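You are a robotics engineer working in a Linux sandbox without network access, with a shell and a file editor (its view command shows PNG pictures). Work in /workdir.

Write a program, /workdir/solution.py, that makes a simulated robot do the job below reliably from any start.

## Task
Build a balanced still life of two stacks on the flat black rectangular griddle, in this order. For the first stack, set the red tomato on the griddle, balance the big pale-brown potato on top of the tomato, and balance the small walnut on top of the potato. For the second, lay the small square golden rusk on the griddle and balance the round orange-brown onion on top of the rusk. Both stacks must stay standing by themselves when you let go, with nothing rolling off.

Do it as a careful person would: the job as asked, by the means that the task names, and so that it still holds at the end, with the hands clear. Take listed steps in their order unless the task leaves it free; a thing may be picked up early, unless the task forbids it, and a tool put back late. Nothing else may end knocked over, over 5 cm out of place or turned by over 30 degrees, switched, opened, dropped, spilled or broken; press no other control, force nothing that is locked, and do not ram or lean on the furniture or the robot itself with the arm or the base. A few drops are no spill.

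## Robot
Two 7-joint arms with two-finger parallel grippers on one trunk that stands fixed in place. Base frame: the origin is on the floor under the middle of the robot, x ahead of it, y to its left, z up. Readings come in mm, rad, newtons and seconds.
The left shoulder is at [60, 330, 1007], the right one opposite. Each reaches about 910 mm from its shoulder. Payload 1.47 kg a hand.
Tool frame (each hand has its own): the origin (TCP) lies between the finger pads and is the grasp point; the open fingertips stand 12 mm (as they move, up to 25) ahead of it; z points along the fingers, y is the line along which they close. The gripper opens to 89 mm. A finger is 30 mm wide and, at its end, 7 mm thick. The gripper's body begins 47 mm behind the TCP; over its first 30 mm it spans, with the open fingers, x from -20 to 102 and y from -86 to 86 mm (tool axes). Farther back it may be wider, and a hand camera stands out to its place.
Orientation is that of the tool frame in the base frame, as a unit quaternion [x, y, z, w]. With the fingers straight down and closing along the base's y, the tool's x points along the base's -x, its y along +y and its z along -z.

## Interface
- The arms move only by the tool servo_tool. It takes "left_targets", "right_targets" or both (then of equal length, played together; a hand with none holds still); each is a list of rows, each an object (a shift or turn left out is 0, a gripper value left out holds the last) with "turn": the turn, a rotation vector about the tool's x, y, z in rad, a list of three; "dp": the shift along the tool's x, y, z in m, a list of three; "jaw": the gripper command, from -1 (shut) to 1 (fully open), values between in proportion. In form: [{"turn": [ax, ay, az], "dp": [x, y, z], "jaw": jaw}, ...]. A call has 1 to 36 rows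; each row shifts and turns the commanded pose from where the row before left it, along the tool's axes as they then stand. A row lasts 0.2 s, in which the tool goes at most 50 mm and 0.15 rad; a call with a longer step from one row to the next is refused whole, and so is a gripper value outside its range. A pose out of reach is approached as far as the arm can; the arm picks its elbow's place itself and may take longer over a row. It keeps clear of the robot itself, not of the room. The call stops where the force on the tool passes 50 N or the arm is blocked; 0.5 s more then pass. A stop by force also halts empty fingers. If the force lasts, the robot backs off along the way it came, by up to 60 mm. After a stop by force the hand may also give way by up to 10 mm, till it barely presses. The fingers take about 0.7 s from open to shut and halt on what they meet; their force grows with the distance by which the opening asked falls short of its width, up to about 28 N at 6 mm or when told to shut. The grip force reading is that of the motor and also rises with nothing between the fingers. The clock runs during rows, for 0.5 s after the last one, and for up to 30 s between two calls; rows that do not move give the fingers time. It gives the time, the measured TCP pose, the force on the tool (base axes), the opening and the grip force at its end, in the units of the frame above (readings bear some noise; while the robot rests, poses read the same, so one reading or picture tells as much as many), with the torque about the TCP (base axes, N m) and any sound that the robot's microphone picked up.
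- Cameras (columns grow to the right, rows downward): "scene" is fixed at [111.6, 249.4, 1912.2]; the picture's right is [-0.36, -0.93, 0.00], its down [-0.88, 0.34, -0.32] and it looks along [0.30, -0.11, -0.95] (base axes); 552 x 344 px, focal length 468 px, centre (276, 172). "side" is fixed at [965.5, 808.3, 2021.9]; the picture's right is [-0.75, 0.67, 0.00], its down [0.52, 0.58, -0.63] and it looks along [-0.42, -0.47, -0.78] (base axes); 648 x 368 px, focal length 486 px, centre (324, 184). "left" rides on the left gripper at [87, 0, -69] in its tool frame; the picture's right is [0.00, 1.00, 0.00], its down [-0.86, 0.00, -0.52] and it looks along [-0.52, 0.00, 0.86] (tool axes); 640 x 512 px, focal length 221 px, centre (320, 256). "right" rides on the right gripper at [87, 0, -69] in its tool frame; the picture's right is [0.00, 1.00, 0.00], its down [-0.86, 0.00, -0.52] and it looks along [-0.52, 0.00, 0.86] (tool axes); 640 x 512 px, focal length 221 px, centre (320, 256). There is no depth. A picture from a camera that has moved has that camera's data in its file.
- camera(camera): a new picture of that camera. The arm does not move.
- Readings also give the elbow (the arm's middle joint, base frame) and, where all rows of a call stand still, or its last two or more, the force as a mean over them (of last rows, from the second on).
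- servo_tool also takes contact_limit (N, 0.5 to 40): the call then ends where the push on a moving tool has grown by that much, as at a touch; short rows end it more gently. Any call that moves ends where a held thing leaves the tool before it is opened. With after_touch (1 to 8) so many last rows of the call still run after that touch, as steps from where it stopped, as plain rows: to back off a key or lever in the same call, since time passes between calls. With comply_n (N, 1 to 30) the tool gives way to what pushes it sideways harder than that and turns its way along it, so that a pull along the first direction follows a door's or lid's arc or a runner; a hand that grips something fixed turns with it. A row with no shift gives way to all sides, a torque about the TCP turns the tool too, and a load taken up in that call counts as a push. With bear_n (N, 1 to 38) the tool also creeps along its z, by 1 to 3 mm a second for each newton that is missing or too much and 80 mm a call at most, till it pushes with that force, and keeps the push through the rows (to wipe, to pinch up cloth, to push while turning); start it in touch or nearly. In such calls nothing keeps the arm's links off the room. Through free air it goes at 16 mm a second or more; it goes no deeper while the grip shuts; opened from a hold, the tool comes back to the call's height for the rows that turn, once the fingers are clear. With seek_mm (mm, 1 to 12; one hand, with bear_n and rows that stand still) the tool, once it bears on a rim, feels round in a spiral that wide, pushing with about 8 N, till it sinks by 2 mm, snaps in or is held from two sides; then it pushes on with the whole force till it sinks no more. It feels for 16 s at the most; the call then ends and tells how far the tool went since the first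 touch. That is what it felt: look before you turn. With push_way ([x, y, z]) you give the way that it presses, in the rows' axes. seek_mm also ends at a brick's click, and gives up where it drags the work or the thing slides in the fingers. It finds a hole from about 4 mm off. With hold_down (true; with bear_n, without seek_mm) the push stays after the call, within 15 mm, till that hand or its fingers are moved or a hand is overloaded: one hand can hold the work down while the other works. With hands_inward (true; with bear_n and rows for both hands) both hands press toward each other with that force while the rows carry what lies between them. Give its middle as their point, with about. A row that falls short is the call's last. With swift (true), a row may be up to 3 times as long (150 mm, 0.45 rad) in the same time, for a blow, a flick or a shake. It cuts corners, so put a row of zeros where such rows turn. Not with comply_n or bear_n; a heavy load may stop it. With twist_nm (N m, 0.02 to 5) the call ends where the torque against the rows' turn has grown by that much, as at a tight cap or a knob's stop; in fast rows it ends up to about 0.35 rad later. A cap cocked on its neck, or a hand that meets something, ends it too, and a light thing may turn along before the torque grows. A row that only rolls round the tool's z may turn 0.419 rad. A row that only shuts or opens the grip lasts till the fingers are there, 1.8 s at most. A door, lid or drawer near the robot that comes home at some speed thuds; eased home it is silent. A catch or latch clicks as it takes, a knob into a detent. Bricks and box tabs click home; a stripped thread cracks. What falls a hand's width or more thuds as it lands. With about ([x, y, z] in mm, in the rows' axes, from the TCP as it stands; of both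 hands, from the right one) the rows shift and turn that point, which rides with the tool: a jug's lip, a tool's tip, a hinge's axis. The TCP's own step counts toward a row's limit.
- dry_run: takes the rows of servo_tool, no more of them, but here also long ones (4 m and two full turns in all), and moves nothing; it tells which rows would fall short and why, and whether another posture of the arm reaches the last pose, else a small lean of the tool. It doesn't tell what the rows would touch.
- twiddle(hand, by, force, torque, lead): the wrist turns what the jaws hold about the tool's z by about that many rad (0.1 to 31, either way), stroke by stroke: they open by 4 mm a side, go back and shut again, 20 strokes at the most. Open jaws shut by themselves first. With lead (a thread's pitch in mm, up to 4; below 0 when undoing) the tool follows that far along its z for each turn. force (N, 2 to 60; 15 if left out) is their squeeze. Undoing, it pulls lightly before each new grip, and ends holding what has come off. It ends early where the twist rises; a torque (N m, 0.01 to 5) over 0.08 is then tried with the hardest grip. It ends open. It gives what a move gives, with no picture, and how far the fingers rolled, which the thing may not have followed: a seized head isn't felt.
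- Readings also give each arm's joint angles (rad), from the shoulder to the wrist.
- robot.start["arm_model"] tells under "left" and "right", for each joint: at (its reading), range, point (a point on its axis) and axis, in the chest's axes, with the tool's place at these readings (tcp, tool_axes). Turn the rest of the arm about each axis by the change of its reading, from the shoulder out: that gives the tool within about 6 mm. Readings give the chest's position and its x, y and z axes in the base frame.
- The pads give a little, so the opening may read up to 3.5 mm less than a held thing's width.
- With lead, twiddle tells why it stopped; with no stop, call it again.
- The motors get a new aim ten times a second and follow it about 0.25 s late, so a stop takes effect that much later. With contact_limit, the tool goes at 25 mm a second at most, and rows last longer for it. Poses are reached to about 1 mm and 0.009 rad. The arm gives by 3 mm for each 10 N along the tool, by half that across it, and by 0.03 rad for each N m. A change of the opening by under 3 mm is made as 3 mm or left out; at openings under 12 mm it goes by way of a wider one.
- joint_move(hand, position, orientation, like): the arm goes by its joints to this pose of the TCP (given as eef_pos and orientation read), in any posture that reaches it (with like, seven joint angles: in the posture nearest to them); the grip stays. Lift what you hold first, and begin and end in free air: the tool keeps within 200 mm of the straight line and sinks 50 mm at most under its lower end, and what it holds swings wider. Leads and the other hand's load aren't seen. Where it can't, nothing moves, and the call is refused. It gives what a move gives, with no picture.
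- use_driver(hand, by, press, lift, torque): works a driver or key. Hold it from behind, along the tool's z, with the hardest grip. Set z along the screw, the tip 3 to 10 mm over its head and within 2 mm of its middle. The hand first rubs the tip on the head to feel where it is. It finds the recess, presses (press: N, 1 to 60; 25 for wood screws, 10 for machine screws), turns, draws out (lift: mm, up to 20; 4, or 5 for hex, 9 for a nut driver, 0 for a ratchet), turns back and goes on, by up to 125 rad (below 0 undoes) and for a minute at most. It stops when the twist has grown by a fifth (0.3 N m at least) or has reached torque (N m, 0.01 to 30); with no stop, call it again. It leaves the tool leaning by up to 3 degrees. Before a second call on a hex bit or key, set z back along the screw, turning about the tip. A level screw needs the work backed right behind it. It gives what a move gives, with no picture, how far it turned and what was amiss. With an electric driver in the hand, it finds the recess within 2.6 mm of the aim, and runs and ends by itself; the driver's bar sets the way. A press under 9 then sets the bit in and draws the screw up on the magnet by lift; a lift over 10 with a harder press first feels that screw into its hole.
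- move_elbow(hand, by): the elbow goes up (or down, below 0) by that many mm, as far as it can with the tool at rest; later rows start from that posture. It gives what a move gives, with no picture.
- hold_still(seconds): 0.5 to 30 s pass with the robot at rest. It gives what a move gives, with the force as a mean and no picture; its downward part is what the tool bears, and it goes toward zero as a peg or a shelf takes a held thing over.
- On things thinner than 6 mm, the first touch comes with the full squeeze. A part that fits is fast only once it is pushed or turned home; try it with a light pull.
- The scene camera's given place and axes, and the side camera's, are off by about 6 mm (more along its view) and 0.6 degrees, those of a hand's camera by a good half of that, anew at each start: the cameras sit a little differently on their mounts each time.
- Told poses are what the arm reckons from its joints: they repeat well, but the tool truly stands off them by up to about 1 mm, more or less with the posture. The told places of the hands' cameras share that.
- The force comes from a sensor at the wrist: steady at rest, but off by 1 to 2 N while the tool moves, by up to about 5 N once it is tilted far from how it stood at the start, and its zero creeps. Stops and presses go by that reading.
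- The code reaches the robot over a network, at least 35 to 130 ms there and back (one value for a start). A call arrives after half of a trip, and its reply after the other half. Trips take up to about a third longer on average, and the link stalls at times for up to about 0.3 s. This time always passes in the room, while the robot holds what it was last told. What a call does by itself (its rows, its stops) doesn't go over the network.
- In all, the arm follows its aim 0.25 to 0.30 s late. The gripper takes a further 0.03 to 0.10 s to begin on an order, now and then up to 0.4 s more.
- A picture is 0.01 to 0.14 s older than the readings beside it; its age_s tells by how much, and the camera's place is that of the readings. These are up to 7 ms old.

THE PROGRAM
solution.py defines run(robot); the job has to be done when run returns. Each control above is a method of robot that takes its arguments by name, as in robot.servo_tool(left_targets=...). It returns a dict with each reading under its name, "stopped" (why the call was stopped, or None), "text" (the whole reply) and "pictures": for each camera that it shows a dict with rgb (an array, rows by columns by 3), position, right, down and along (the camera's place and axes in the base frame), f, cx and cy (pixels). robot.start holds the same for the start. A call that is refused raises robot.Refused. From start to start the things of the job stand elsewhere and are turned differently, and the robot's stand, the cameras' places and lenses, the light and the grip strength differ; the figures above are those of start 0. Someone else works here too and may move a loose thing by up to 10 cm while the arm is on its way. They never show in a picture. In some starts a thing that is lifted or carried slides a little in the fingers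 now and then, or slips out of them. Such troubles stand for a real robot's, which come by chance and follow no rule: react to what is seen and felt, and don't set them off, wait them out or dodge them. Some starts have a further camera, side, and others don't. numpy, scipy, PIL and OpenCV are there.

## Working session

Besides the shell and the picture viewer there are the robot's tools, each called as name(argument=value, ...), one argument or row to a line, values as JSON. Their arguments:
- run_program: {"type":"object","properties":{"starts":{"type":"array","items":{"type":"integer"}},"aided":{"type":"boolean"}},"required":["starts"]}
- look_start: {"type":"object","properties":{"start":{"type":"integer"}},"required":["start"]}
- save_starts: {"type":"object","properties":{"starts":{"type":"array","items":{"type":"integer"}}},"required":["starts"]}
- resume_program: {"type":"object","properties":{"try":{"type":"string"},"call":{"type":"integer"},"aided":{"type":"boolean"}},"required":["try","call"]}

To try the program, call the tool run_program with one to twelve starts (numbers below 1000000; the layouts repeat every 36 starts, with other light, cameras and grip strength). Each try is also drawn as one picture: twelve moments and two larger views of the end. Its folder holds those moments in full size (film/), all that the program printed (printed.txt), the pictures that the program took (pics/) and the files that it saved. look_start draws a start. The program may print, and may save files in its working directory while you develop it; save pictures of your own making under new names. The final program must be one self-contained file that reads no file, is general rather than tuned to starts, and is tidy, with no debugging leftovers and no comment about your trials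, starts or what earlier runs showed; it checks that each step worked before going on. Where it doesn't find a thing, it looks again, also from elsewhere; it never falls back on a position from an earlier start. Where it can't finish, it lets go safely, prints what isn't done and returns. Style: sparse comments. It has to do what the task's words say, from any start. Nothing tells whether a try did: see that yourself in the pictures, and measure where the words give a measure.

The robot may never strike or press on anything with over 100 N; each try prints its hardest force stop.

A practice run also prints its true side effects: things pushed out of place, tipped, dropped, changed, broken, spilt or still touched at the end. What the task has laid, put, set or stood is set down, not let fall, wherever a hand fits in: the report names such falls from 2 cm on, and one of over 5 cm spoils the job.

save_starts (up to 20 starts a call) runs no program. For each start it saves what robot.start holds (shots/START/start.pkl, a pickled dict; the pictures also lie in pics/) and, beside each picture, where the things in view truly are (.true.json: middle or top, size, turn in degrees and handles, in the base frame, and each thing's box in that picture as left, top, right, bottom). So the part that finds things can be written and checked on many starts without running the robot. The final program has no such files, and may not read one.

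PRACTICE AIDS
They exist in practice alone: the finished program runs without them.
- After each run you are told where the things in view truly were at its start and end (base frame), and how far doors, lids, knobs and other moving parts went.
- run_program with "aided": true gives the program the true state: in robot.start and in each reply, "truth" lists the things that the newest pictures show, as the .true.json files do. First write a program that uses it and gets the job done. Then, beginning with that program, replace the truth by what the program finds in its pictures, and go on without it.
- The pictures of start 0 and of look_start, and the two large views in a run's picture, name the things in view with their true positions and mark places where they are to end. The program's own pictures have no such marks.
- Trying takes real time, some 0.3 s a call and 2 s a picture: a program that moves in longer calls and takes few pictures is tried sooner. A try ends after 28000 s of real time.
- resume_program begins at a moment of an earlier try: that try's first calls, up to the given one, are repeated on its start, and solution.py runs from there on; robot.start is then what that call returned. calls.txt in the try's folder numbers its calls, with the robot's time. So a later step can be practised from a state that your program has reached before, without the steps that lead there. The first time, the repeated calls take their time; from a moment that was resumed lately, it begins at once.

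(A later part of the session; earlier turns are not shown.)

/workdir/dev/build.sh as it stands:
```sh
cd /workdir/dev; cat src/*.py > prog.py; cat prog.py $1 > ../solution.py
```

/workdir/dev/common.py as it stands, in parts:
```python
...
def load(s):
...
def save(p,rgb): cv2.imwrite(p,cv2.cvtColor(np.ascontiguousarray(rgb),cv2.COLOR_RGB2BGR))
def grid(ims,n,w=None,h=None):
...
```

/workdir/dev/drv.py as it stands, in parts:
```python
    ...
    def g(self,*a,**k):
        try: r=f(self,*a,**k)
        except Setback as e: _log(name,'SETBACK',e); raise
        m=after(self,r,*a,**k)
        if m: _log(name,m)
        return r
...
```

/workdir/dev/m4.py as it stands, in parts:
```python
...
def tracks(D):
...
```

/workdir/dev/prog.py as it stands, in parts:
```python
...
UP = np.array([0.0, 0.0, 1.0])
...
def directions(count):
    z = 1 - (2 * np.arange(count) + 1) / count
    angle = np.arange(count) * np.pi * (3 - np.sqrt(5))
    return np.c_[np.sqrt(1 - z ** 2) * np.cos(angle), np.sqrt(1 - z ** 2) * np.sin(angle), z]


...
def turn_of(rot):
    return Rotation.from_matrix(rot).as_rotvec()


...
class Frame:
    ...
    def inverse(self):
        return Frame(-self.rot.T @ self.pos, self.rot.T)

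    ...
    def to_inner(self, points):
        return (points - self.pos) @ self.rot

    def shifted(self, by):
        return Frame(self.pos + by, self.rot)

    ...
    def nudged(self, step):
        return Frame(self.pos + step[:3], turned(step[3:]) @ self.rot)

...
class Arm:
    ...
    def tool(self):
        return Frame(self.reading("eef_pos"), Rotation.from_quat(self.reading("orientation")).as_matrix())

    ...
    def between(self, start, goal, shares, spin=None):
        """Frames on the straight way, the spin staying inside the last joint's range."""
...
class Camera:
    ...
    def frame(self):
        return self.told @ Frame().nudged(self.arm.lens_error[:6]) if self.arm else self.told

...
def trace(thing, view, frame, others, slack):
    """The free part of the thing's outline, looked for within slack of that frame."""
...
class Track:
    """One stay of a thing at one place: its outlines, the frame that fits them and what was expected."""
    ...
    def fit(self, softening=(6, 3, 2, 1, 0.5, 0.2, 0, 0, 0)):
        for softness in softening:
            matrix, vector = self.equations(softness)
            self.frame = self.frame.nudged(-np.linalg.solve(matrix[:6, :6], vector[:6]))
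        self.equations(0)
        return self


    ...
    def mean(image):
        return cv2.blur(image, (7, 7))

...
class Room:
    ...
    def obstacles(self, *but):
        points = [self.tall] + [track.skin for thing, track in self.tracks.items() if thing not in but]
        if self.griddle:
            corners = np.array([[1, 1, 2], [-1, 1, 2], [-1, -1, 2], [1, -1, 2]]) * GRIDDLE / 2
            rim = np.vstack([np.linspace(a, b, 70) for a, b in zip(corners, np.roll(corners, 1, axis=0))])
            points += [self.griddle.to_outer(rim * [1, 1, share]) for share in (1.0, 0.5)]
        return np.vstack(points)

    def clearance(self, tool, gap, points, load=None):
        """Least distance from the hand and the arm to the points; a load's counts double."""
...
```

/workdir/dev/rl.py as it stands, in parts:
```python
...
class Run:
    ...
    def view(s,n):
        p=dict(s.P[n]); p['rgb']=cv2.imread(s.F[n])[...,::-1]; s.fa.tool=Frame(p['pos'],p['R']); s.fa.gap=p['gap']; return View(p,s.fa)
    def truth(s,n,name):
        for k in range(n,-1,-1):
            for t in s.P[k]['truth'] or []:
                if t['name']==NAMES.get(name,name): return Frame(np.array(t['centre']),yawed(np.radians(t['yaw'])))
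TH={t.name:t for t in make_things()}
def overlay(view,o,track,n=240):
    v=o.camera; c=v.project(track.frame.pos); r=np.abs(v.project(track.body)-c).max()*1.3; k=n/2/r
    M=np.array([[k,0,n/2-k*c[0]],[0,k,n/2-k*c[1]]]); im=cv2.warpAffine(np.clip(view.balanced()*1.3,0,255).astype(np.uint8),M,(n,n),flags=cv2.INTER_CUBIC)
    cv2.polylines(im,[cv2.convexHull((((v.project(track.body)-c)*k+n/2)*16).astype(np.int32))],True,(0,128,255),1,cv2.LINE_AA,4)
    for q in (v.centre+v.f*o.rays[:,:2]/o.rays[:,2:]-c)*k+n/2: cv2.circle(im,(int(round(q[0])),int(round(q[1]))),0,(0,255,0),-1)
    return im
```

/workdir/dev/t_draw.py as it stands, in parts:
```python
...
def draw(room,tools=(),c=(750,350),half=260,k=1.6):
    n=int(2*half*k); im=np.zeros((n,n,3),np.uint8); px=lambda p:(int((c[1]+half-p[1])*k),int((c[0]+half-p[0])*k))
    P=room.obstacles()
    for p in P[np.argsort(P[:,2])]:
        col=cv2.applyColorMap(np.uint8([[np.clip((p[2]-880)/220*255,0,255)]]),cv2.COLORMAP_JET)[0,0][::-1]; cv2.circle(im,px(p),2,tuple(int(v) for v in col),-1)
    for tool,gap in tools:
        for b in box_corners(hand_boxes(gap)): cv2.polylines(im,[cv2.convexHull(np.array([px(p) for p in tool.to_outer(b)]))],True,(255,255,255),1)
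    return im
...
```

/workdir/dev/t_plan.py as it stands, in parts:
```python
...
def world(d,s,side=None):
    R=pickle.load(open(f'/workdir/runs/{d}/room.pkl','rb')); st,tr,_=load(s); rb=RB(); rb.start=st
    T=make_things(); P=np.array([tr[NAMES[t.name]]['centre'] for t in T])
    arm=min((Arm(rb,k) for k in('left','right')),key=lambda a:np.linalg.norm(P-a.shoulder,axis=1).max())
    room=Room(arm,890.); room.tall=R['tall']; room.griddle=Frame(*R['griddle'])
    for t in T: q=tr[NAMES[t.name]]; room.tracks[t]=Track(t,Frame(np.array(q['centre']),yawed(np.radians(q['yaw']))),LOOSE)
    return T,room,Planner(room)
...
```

View /workdir/dev/v.png

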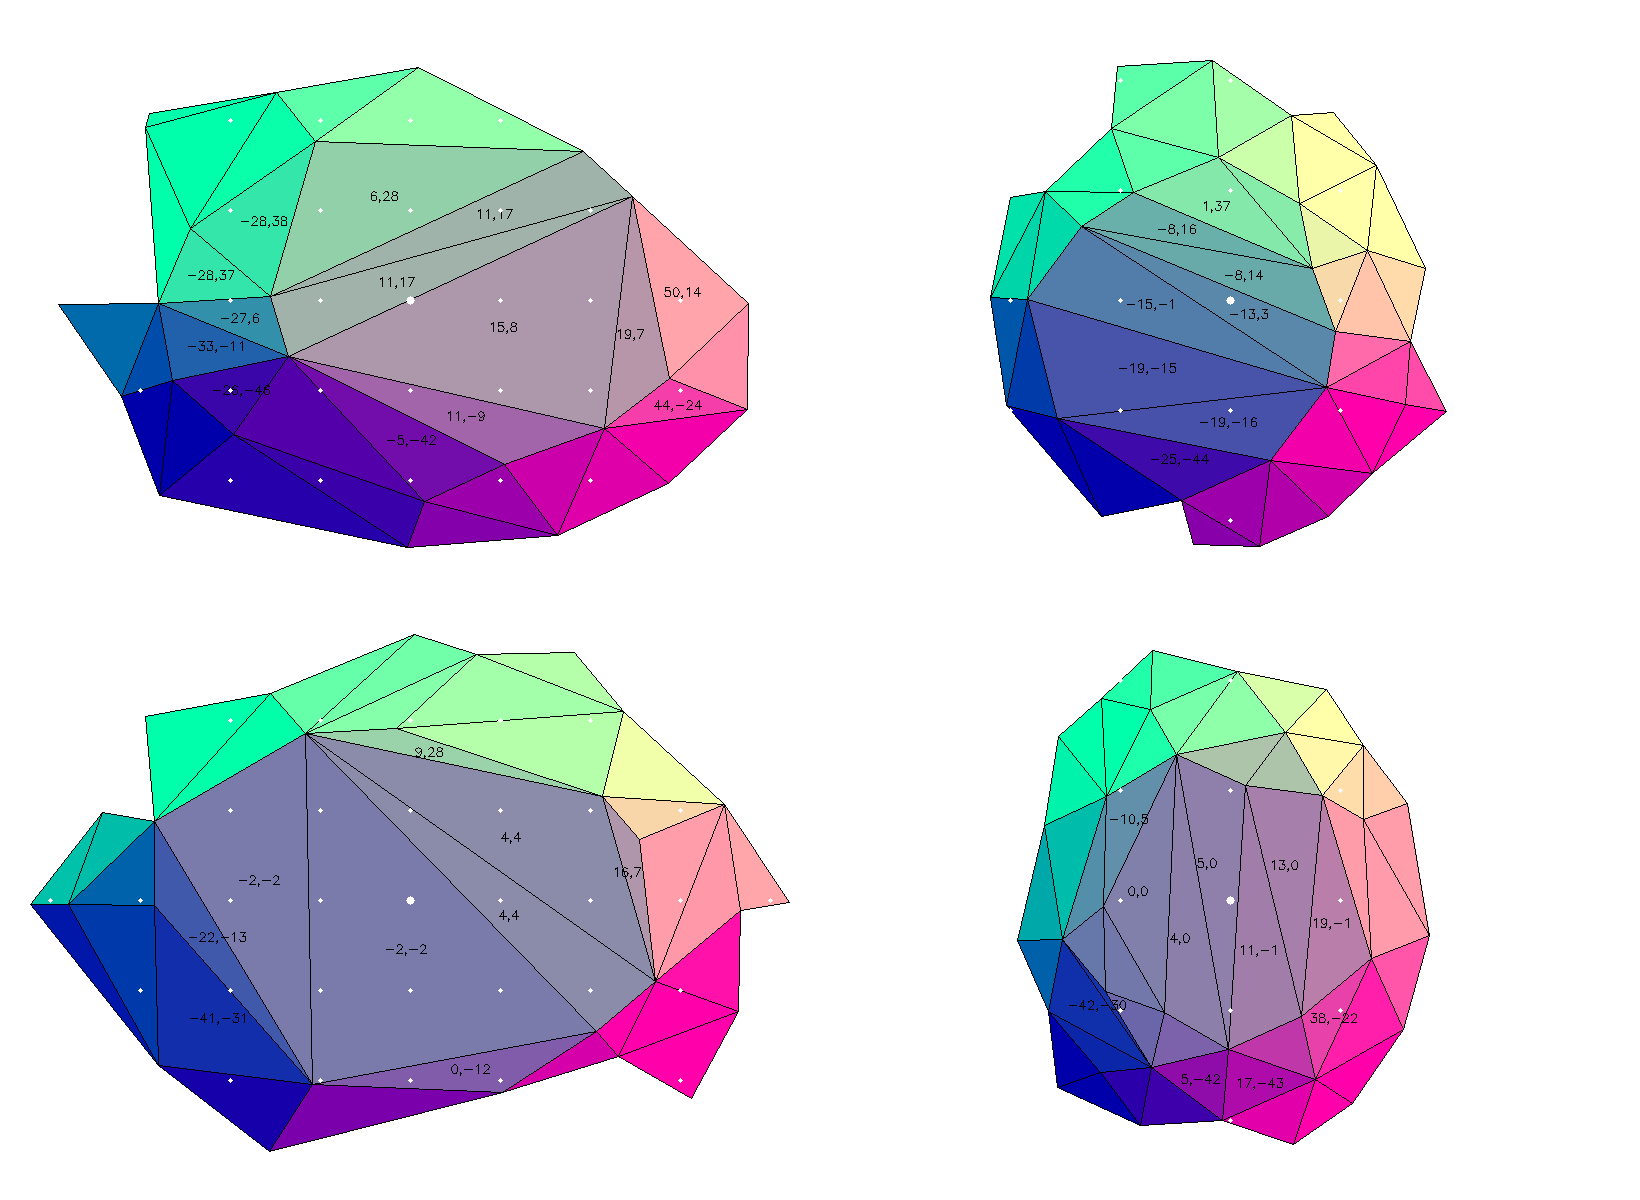

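```bash
cd /workdir/dev; cp tomato_m.npy tomato_m0.npy; cp potato_m.npy potato_m0.npy; cp walnut_m.npy walnut_m0.npy; cp onion_m.npy onion_m0.npy; cat > m8.py <<'E'
from m4 import *
D,T=pickle.load(open('joint1.pkl','rb'))
ALL=[t for d in T for t in T[d]]; th={t.thing.name:t.thing for t in ALL}
for n in ('tomato','potato','walnut','onion'): np.save(n+'_m.npy',np.round(th[n].shape,1))
d,_,_=load(0); print(np.array(d['arm_model']['left']['range']))
from scipy.spatial import cKDTree
W=directions(6000); nb=cKDTree(W).query(W,12)[1]
for n in TH:
    V=th[n].shape; H=ConvexHull(V); w=V[H.simplices]; c=np.average(w.sum(1)/4,axis=0,weights=abs(np.linalg.det(w)))
    h=((V-c)@W.T).max(0); nxt=nb[np.arange(len(W)),h[nb].argmin(1)]
    lab=nxt.copy()
    for _ in range(200): lab=nxt[lab]
    # merge basins with a barrier under 0.12 mm
    while True:
        bar={}
        for j in range(1,7):
            for a in np.flatnonzero(lab!=lab[nb[:,j]]):
                b=nb[a,j]; v=max(h[a],h[b])-h[lab[a]]
                if v<bar.get(lab[a],(9e9,))[0]: bar[lab[a]]=(v,lab[b])
        if not bar: break
        k=min(bar,key=lambda k:bar[k][0])
        if bar[k][0]>.12: break
        lab[lab==k]=bar[k][1]
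    print(n,'com',c,'h range',h.min(),h.max())
    for k in sorted(set(lab),key=lambda k:h[k]): print('   down',W[k],'tilt %3.0f h %.1f barrier %.2f share %.2f'%(np.degrees(np.arccos(-W[k,2])),h[k],bar.get(k,(0,))[0],(lab==k).mean()))
E
python m8.py; python mkthings.py
```

```text
[[-3.05  3.05]
 [-2.02  2.06]
 [-3.05  3.05]
 [-0.05  3.16]
 [-3.05  3.05]
 [-1.66  3.11]
 [-3.05  3.05]]
tomato com [-1.3  -1.    0.02] h range 20.94620363090096 26.84443845305279
   down [ 0.08 -0.01 -1.  ] tilt   5 h 20.9 barrier 2.24 share 0.12
   down [-0.99  0.08 -0.1 ] tilt  84 h 21.1 barrier 1.10 share 0.17
   down [ 0.96  0.21 -0.19] tilt  79 h 21.7 barrier 0.50 share 0.10
   down [-0.16 -0.01  0.99] tilt 171 h 21.8 barrier 1.33 share 0.10
   down [0.85 0.51 0.11] tilt  96 h 21.9 barrier 0.26 share 0.10
   down [-0.94 -0.33 -0.04] tilt  88 h 22.0 barrier 0.14 share 0.08
   down [0.46 0.63 0.62] tilt 128 h 22.3 barrier 0.21 share 0.10
   down [ 0.79  0.1  -0.6 ] tilt  53 h 22.5 barrier 0.14 share 0.04
   down [-0.4 -0.9  0.2] tilt 101 h 23.1 barrier 0.20 share 0.04
   down [ 0.07 -0.98  0.19] tilt 101 h 23.3 barrier 0.21 share 0.06
   down [ 0.35 -0.91  0.2 ] tilt 102 h 23.3 barrier 0.16 share 0.03
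   down [ 0.6  -0.78 -0.19] tilt  79 h 23.4 barrier 0.29 share 0.03
   down [-0.55  0.71  0.44] tilt 116 h 23.8 barrier 0.25 share 0.02
potato com [ 0.68 -1.22 -2.28] h range 22.434366832026033 43.23531689085994
   down [-0.02 -0.03 -1.  ] tilt   2 h 22.4 barrier 6.49 share 0.25
   down [0.11 0.16 0.98] tilt 169 h 23.7 barrier 5.59 share 0.36
   down [ 0.03 -1.    0.08] tilt  95 h 27.5 barrier 0.86 share 0.09
   down [ 0.11 -0.92 -0.36] tilt  69 h 28.0 barrier 0.34 share 0.07
   down [ 0.12  0.75 -0.66] tilt  49 h 28.7 barrier 0.21 share 0.10
   down [0.3  0.85 0.43] tilt 116 h 29.1 barrier 0.33 share 0.09
   down [-0.14  0.99  0.02] tilt  91 h 30.3 barrier 0.32 share 0.03
walnut com [ 0.37 -0.02 -0.99] h range 13.526057876728204 18.949418163225065
   down [-0.11 -0.03 -0.99] tilt   6 h 13.5 barrier 2.06 share 0.16
   down [ 0.11 -0.95  0.29] tilt 107 h 13.9 barrier 1.95 share 0.29
   down [-0.33  0.94  0.07] tilt  94 h 14.7 barrier 0.67 share 0.09
   down [-0.3   0.69 -0.65] tilt  49 h 14.8 barrier 0.66 share 0.10
   down [0.17 0.51 0.84] tilt 147 h 15.0 barrier 0.43 share 0.17
   down [0.05 0.93 0.37] tilt 112 h 15.2 barrier 0.18 share 0.02
   down [0.04 0.71 0.7 ] tilt 135 h 15.3 barrier 0.14 share 0.01
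   down [ 0.32 -0.3   0.9 ] tilt 154 h 15.5 barrier 0.33 share 0.04
   down [-0.69 -0.59 -0.42] tilt  65 h 15.8 barrier 0.22 share 0.06
   down [ 0.92 -0.01  0.39] tilt 113 h 16.1 barrier 0.34 share 0.04
   down [0.9  0.43 0.02] tilt  91 h 17.0 barrier 0.17 share 0.03
rusk com [-0. -0.  0.] h range 12.257244541354725 26.066633042116912
   down [0.02 0.   1.  ] tilt 179 h 12.3 barrier 6.34 share 0.34
   down [-0.02  0.01 -1.  ] tilt   1 h 12.3 barrier 6.29 share 0.31
   down [-0.    1.    0.02] tilt  91 h 18.1 barrier 0.47 share 0.06
   down [ 0.01 -1.    0.  ] tilt  90 h 18.1 barrier 0.41 share 0.07
   down [-0.    0.94  0.35] tilt 111 h 18.2 barrier 0.28 share 0.02
   down [ 0.01  0.92 -0.38] tilt  68 h 18.3 barrier 0.29 share 0.02
   down [-0.01 -0.93  0.38] tilt 112 h 18.3 barrier 0.29 share 0.02
   down [ 0.   -0.91 -0.41] tilt  66 h 18.3 barrier 0.19 share 0.02
   down [ 0.    0.98 -0.18] tilt  80 h 18.4 barrier 0.18 share 0.02
   down [-0.   -0.97  0.25] tilt 105 h 18.4 barrier 0.22 share 0.01
   down [-0.    0.86 -0.51] tilt  60 h 18.4 barrier 0.18 share 0.01
   down [-0.91 -0.01 -0.42] tilt  65 h 22.4 barrier 0.13 share 0.02
   down [1.   0.01 0.01] tilt  91 h 22.7 barrier 0.36 share 0.04
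   down [-1.    0.    0.04] tilt  92 h 22.7 barrier 0.29 share 0.04
onion com [ 0.75 -0.08 -6.3 ] h range 22.5745137395673 37.31103900112631
   down [ 0.23  0.11 -0.97] tilt  15 h 22.6 barrier 9.19 share 0.42
   down [-0.03  0.61  0.79] tilt 142 h 24.9 barrier 0.80 share 0.06
   down [0.24 0.47 0.85] tilt 148 h 25.2 barrier 0.48 share 0.09
   down [-0.35  0.62  0.7 ] tilt 135 h 25.5 barrier 0.35 share 0.02
   down [-0.47  0.56  0.68] tilt 133 h 25.9 barrier 0.17 share 0.03
   down [-0.31 -0.81  0.51] tilt 120 h 25.9 barrier 0.48 share 0.05
   down [-0.44 -0.75  0.48] tilt 119 h 26.0 barrier 0.45 share 0.03
   down [-0.87  0.08  0.48] tilt 119 h 26.0 barrier 0.50 share 0.03
   down [-0.04 -0.8   0.6 ] tilt 127 h 26.1 barrier 0.27 share 0.10
   down [-0.81  0.28  0.52] tilt 122 h 26.2 barrier 0.21 share 0.04
   down [-0.87 -0.2   0.45] tilt 117 h 26.2 barrier 0.23 share 0.04
   down [-0.88 -0.03  0.47] tilt 118 h 26.3 barrier 0.15 share 0.01
   down [-0.75 -0.49  0.45] tilt 116 h 26.4 barrier 0.26 share 0.03
   down [ 0.45 -0.02  0.89] tilt 153 h 27.2 barrier 0.14 share 0.01
   down [ 0.44 -0.12  0.89] tilt 153 h 27.3 barrier 0.32 share 0.04
```

```bash
cd /workdir/runs; cut -c1-200 016_start2/log.txt | grep -A34 'grasp rusk' | head -60
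```

```text
 528  320 grasp rusk spin 13 tilt 14 spare 16 flat [659.5 290.8 893.4]
 529  320 route via z 1029 -> [701. 437. 993.]
 540  328 confirm #74 True rusk at [722. 446. 901.] err [ 0.2 -1.  -0.9] dyaw 0 tilt 0/0 n4 e1.10
 543  331 confirm #75 True rusk at [722. 446. 901.] err [ 0.2 -1.  -0.9] dyaw 0 tilt 0/0 n5 e1.40
 546  333 confirm #76 True rusk at [722. 446. 901.] err [ 0.2 -1.  -1. ] dyaw 0 tilt 0/0 n6 e1.38
 550  336 set_gap 41.3 -> 44.8 F 17.9
 554  337 weigh_up #77 slid False at [723. 446. 931.] err [-0.3 -1.1 -0.6] dyaw 0 tilt 1/0 e0.49 sh 0.75 grip [-0.4  0.4 19.5] F17.4 gap 44.8
 554  337 route via z 1265 -> [602. 276. 959.]
 569  345 weigh_up #78 slid True at [609. 278. 936.] err [ 1.  -1.   1.6] dyaw -1 tilt 20/1 e0.30 sh 0.75 grip [ 0.   0.5 24.4] F18.3 gap 44.8
 574  347 weigh_up #79 slid False at [661. 291. 914.] err [ 0.9 -0.9  2.1] dyaw 0 tilt 1/20 e0.35 sh 0.75 0.80 grip [ 0.6  0.5 24.1] F17.9 gap 44.8
 581  350 touch_down True off [1.2 0.6 8.6] F [3.8 5.8]
 581  350 weigh_up #80 slid False at [661. 291. 915.] err [ 1.3 -0.7  2.9] dyaw 0 tilt 2/20 e0.41 sh 0.80 0.79 grip [ 1.2  0.5 23.7] F17.5 gap 44.8
 584  352 move FAIL [647. 288. 940.] lean [ 0.1 -0.6  0. ] spin 0.4 off [-0.9  0.4 -4.7] J [-0.1  0.1  0.1  2.2 -0.7  0.3  1. ] | ["left joints allow a turn about the tool's z of: [4.189, -2.094]"]
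 588  353 weigh_up #81 slid False at [660. 291. 914.] err [ 1.3 -0.5  3.3] dyaw 0 tilt 0/19 e0.41 sh 0.80 0.79 grip [ 1.4  0.4 23.7] F17.9 gap 44.8
 595  356 touch_down True off [1.  0.6 9. ] F [3.1 6. ]
 596  356 weigh_up #82 slid False at [661. 291. 914.] err [ 1.6 -0.7  3.4] dyaw 0 tilt 0/19 e0.47 sh 0.80 0.79 grip [ 1.4  0.4 23.7] F18.0 gap 44.8
 603  358 weigh_up #83 slid False at [659. 291. 914.] err [ 1.4 -0.4  2.4] dyaw 0 tilt 0/19 e0.41 sh 0.80 0.78 grip [ 1.3  0.3 23.7] F18.0 gap 44.8
 609  361 touch_down True off [ 0.2 -0.3  9. ] F [3.6 7.3]
 610  361 weigh_up #84 slid False at [660. 290. 914.] err [ 0.7 -0.6  2.3] dyaw 0 tilt 0/19 e0.46 sh 0.80 0.78 grip [ 1.3  0.3 23.6] F17.5 gap 44.8
 616  364 weigh_up #85 slid False at [660. 291. 914.] err [ 0.8 -0.4  2.3] dyaw 0 tilt 0/19 e0.40 sh 0.80 0.79 grip [ 1.3  0.6 23.6] F18.1 gap 44.8
 621  367 touch_down True off [ 0.4 -0.4  8.9] F [3.4 6.1]
 622  367 weigh_up #86 slid False at [660. 291. 914.] err [ 0.9 -0.4  2.3] dyaw 0 tilt 0/19 e0.37 sh 0.80 0.79 grip [ 1.3  0.6 23.5] F18.1 gap 44.8
 624  368 move FAIL [646. 287. 939.] lean [ 0.2 -0.6  0. ] spin 0.3 off [ 0.4 -0.2 -4.5] J [-0.1  0.2  0.2  2.2 -0.8  0.3  1. ] | ["left joints allow a turn about the tool's z of: [4.189, -2.094]"]
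 627  370 weigh_up #87 slid False at [659. 291. 914.] err [ 1.4 -1.   3. ] dyaw 0 tilt 0/19 e0.38 sh 0.80 0.78 grip [ 1.2  0.4 23.5] F17.7 gap 44.8
 633  373 touch_down True off [0.3 0.1 8.5] F [3.2 5.8]
 634  373 weigh_up #88 slid False at [660. 291. 914.] err [ 1.8 -0.1  2.8] dyaw 0 tilt 0/19 e0.41 sh 0.80 0.79 grip [ 1.2  0.5 23.7] F17.9 gap 44.8
 640  375 weigh_up #89 slid False at [660. 291. 914.] err [ 1.6 -1.   2.9] dyaw 0 tilt 0/19 e0.37 sh 0.80 0.79 grip [ 1.2  0.3 23.4] F17.6 gap 44.8
 647  378 touch_down True off [0.1 0.4 8.3] F [3.1 6.1]
 647  378 weigh_up #90 slid False at [660. 291. 914.] err [0.7 0.2 2.8] dyaw 0 tilt 2/19 e0.46 sh 0.80 0.79 grip [ 1.2  0.1 23.4] F17.5 gap 44.8
 650  380 step SETBACK the rusk would not come to rest in its place
 653  381 route via z 999 -> [610. 243. 959.]
 663  386 weigh_up #91 slid False at [620. 253. 941.] err [ 0.7 -0.1  2.7] dyaw 0 tilt 1/18 e0.40 sh 0.80 0.78 grip [ 0.7  0.7 23.7] F18.0 gap 44.8
 663  386 route via z 970 -> [649. 281. 931.]
 671  389 weigh_up #92 slid False at [660. 291. 914.] err [1.5 0.  3.2] dyaw 0 tilt 0/19 e0.44 sh 0.80 0.80 grip [ 1.2  0.7 23.4] F17.7 gap 44.8
 676  392 touch_down True off [-0.2 -0.1  8.6] F [3. 6.]
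```

```bash
cd /workdir/dev; cat t_plan.py; cat t_draw.py; grep -h 'route via' ../runs/016_*/log.txt | awk '{print $6}' | sort -n | tr '\n' ' '; ls ../runs/*/room.pkl
```

```text
from rl import *
import sys,time
class RB: pass
def world(d,s,side=None):
    R=pickle.load(open(f'/workdir/runs/{d}/room.pkl','rb')); st,tr,_=load(s); rb=RB(); rb.start=st
    T=make_things(); P=np.array([tr[NAMES[t.name]]['centre'] for t in T])
    arm=min((Arm(rb,k) for k in('left','right')),key=lambda a:np.linalg.norm(P-a.shoulder,axis=1).max())
    room=Room(arm,890.); room.tall=R['tall']; room.griddle=Frame(*R['griddle'])
    for t in T: q=tr[NAMES[t.name]]; room.tracks[t]=Track(t,Frame(np.array(q['centre']),yawed(np.radians(q['yaw']))),LOOSE)
    return T,room,Planner(room)
def dry(d,s):
    T,room,plan=world(d,s); arm=room.arm; out=[]
    for t in T:
        t0=time.time(); flat=t.base.top(room.tracks[t.base].frame) if t.base else (plan.free_spot(t),UP); F=room.tracks[t].frame
        c=plan.grasp(t,flat,t.base)
        if not c and t is T[3]: out.append('(onion aside)'); room.tracks[T[4]].frame=Frame(plan.free_spot(T[4],True)+30*UP); flat=(plan.free_spot(t),UP); c=plan.grasp(t,flat,t.base)
        if not c: out.append('NO ROOM '+t.name); break
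        rot,spare=c
        tool,w=grasp_at(t,F,rot,890.); cl=room.clearance(tool,w+spare,room.obstacles(t)); del room.tracks[t]
        L=Load(t,tool.inverse()@F,t.underside(F),w); c,yaw=plan.best_yaw(L,flat,t.base,tool); G=resting_frame(L,*flat,yaw); t2=G@L.grip.inverse()
        room.tracks[t]=Track(t,G,LOOSE)
        out.append('%s w%d%s sp%d>%d t%d cl%d c%.1f'%(t.name[0],w,'!'*(spare<16),np.degrees(arm.split(tool)[1]),np.degrees(arm.split(t2)[1]),np.degrees(np.arcsin(rot[2,0])),cl,c)+(' rel%d'%np.degrees(wrap(G.yaw-room.tracks[t.base].frame.yaw)) if t.name=='potato' else ''))
    print(s,' | '.join(out))
if __name__=='__main__':
    for s in map(int,sys.argv[2:]): dry(f'{sys.argv[1]}_start{s}',s)
from t_plan import *
def draw(room,tools=(),c=(750,350),half=260,k=1.6):
    n=int(2*half*k); im=np.zeros((n,n,3),np.uint8); px=lambda p:(int((c[1]+half-p[1])*k),int((c[0]+half-p[0])*k))
    P=room.obstacles()
    for p in P[np.argsort(P[:,2])]:
        col=cv2.applyColorMap(np.uint8([[np.clip((p[2]-880)/220*255,0,255)]]),cv2.COLORMAP_JET)[0,0][::-1]; cv2.circle(im,px(p),2,tuple(int(v) for v in col),-1)
    for tool,gap in tools:
        for b in box_corners(hand_boxes(gap)): cv2.polylines(im,[cv2.convexHull(np.array([px(p) for p in tool.to_outer(b)]))],True,(255,255,255),1)
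    return im
if __name__=='__main__':
    ims=[]
    for s in (8,1,15):
        T,room,plan=world(f'015_start{s}',s); ims.append(draw(room,c=(room.griddle.pos[0]+60,room.griddle.pos[1]+100),half=450,k=.7))
    save('v.png',grid(ims,3))
    T,room,plan=world('015_start8',8); t=T[3]; F=room.tracks[t].frame; print(F.pos,np.degrees(F.yaw),room.tracks[T[4]].frame.pos,np.degrees(room.arm.bearing(F.pos)))
    for q in range(4):
        for tilt in GRIP_TILTS:
            tool,w=grasp_at(t,F,tool_axes(F.yaw+q*np.pi/2,tilt),890.); print('%5.1f/%4.0f'%(room.arm.strain(tool),room.clearance(tool,w+10,room.obstacles(t))),end=' ')
        print(np.degrees(room.arm.split(tool)[1]))
963 963 964 964 964 964 965 965 966 967 969 970 970 970 970 972 972 973 979 982 982 983 983 983 984 985 985 987 988 988 989 989 989 991 991 992 992 992 992 992 992 992 992 992 992 992 992 992 992 992 993 993 993 993 993 993 993 993 994 994 994 994 994 995 995 995 995 996 996 996 996 996 997 997 998 998 999 1000 1000 1000 1000 1000 1000 1000 1005 1005 1005 1005 1005 1005 1005 1006 1008 1008 1009 1014 1015 1018 1021 1027 1028 1028 1028 1028 1028 1028 1028 1029 1029 1029 1030 1030 1031 1032 1033 1036 1036 1038 1042 1042 1047 1053 1053 1054 1056 1078 1079 1079 1091 1166 1178 1265 1269 1283 ../runs/014_start0/room.pkl
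../runs/015_start0/room.pkl
../runs/015_start1/room.pkl
../runs/015_start15/room.pkl
../runs/015_start2/room.pkl
../runs/015_start21/room.pkl
../runs/015_start25/room.pkl
../runs/015_start29/room.pkl
../runs/015_start3/room.pkl
../runs/015_start4/room.pkl
../runs/015_start5/room.pkl
../runs/015_start8/room.pkl
../runs/015_start9/room.pkl
../runs/016_start0/room.pkl
../runs/016_start15/room.pkl
../runs/016_start2/room.pkl
../runs/016_start21/room.pkl
../runs/016_start25/room.pkl
../runs/016_start4/room.pkl
../runs/016_start8/room.pkl
```

```bash
cd /workdir/dev; sh build.sh drv.py; grep -E 'route via z 1(1|2)' ../runs/016_*/log.txt; cat > t_rt.py <<'E'
from t_draw import *
T,room,plan=world('016_start2',2); R=Run('016_start2'); a,b=(Frame(R.P[n]['pos'],R.P[n]['R']) for n in (77,78))
for t in T[:4]: del room.tracks[t]
pts=room.obstacles()
W=room.arm.between(a,b,np.linspace(0,1,7))
for dz in (0,30,60,100,150,200,300): print(dz,np.array([room.clearance(t.shifted(UP*dz),45,pts) for t in W]))
save('v.png',draw(room,[(W[0],45),(W[-1],45)],c=(600,350),half=400,k=1.2))
E
python t_rt.py
```

```text
../runs/016_start2/log.txt: 554  337 route via z 1265 -> [602. 276. 959.]
../runs/016_start25/log.txt: 519  311 route via z 1283 -> [627. 339. 997.]
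../runs/016_start25/log.txt: 551  332 route via z 1269 -> [549. 177. 962.]
../runs/016_start4/log.txt:  87   39 route via z 1178 -> [290. 265. 964.]
../runs/016_start4/log.txt: 613  372 route via z 1166 -> [600. 192. 961.]
0 [21.69 14.03 21.91 18.23 35.47 40.   40.  ]
30 [18.4 40.  40.  40.  40.  40.  40. ]
60 [28.7 40.  40.  40.  40.  40.  40. ]
100 [40. 40. 40. 40. 40. 40. 40.]
150 [40. 40. 40. 40. 40. 40. 40.]
200 [40. 40. 40. 40. 40. 40. 40.]
300 [40. 40. 40. 40. 40. 40. 40.]
```

View /workdir/dev/v.png

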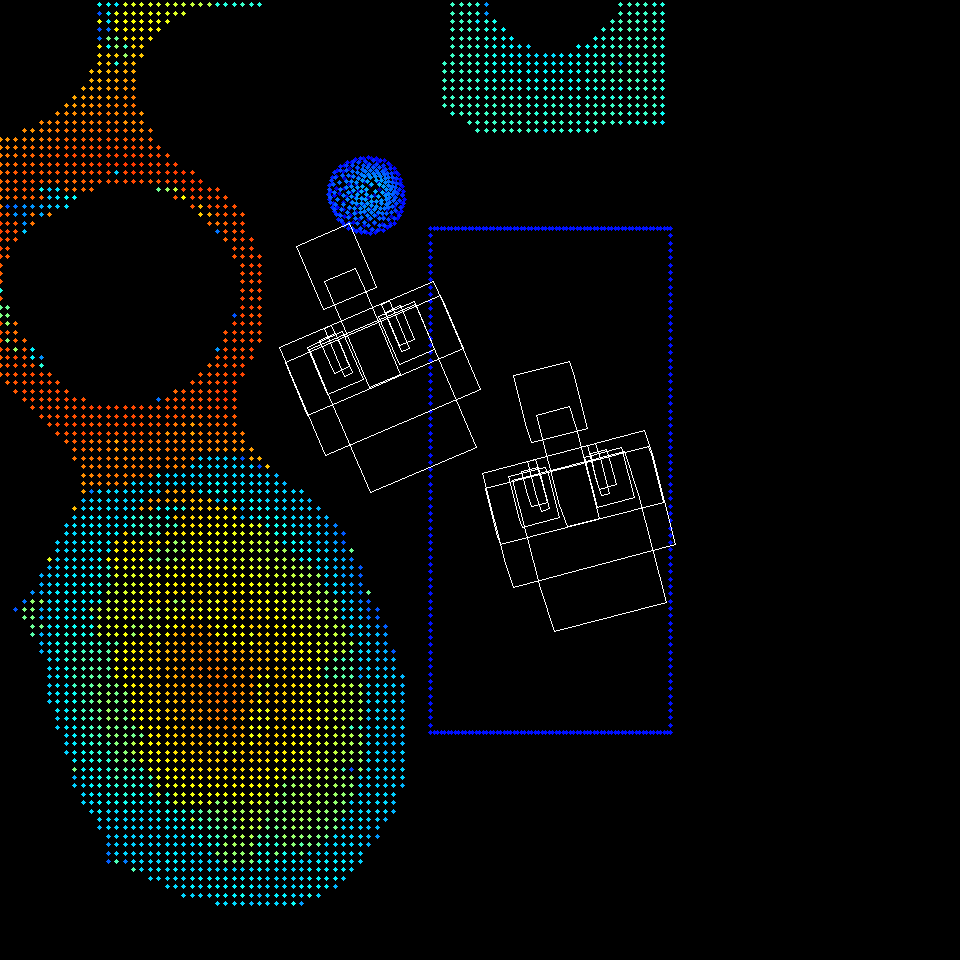

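```bash
cd /workdir/dev; cat > t_ih.py <<'E'
from rl import *
import sys
def case(d,n,name,grip0=None):
    R=Run(d); th=TH[name]; v=R.view(n); F=R.truth(n-1,name); g=Frame(R.P[n-1]['pos'],R.P[n-1]['R']).inverse()@F
    o=trace(th,v,v.tool@g,[],15); own=[replace(o,camera=replace(v.camera,told=v.tool.inverse()@v.camera.told))]
    ims=[]
    for lab,sp,turn in (('steady',[.5,.25,.5,.017,.02,.03],0),('shift',[7,1.5,7,.04,.04,.05],0),('loose',[7,1.5,7,.1,.2,.15],0),('+',[7,1.5,7,.1,.2,.15],.35),('-',[7,1.5,7,.1,.2,.15],-.35)):
        t=Track(th,g.nudged(np.array([0,0,0,0,turn,0])),sp,own).fit(); print(d,n,lab,'cost %.1f e %.2f'%(t.cost,t.error),t.frame.pos-g.pos,np.degrees(turn_of(t.frame.rot@g.rot.T)),'true',v.tool.to_inner(R.truth(n,name).pos)-g.pos)
        ims.append(overlay(v,o,Track(th,v.tool@t.frame,sp),300))
    return ims
save('v.png',grid(case('016_start2',78,'rusk')+case('016_start25',41,'potato')+case('016_start2',52,'potato'),5))
E
python t_ih.py
```

```text
016_start2 78 steady cost 60.6 e 1.78 [0.66 0.06 2.18] [-0.17  0.79  0.1 ] true [-1.51 -0.23  6.69]
016_start2 78 shift cost 7.1 e 0.66 [-1.1   0.8   5.74] [0.22 0.49 0.4 ] true [-1.51 -0.23  6.69]
016_start2 78 loose cost 6.6 e 0.61 [-1.02  0.88  5.39] [0.75 4.52 0.99] true [-1.51 -0.23  6.69]
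016_start2 78 + cost 6.9 e 0.59 [-0.1   0.96  4.04] [ 0.98 10.69  1.46] true [-1.51 -0.23  6.69]
016_start2 78 - cost 3.2 e 0.30 [-0.4   0.9   5.32] [  1.62 -20.99   1.27] true [-1.51 -0.23  6.69]
016_start25 41 steady cost 174.9 e 64.26 [ 0.27 -0.12  0.85] [ 0.02  0.23 -0.4 ] true [-26.43   7.41  22.78]
016_start25 41 shift cost 155.4 e 9.08 [-29.79   1.44  21.63] [-4.55 16.72 -2.79] true [-26.43   7.41  22.78]
016_start25 41 loose cost 59.1 e 3.22 [-23.44   0.46  17.92] [-9.82 30.08  1.96] true [-26.43   7.41  22.78]
016_start25 41 + cost 52.8 e 3.15 [-23.51   0.48  17.94] [-9.5  30.03  1.54] true [-26.43   7.41  22.78]
016_start25 41 - cost 71.3 e 2.93 [-23.99   0.71  18.17] [-8.73 29.15 -0.06] true [-26.43   7.41  22.78]
016_start2 52 steady cost 41.2 e 2.67 [-1.06  0.38 -0.13] [-0.45  0.63  4.45] true [-2.48  1.34 -0.19]
016_start2 52 shift cost 12.8 e 1.08 [-2.57  1.42  0.26] [-1.18 -0.94  6.2 ] true [-2.48  1.34 -0.19]
016_start2 52 loose cost 7.0 e 0.86 [-2.52  1.26  0.17] [-3.14 -1.17  6.91] true [-2.48  1.34 -0.19]
016_start2 52 + cost 12.8 e 1.17 [-0.12  1.17 -1.23] [0.57 9.37 8.23] true [-2.48  1.34 -0.19]
016_start2 52 - cost 13.6 e 1.47 [-3.68  1.57  1.11] [ 0.27 -5.63  5.42] true [-2.48  1.34 -0.19]
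```

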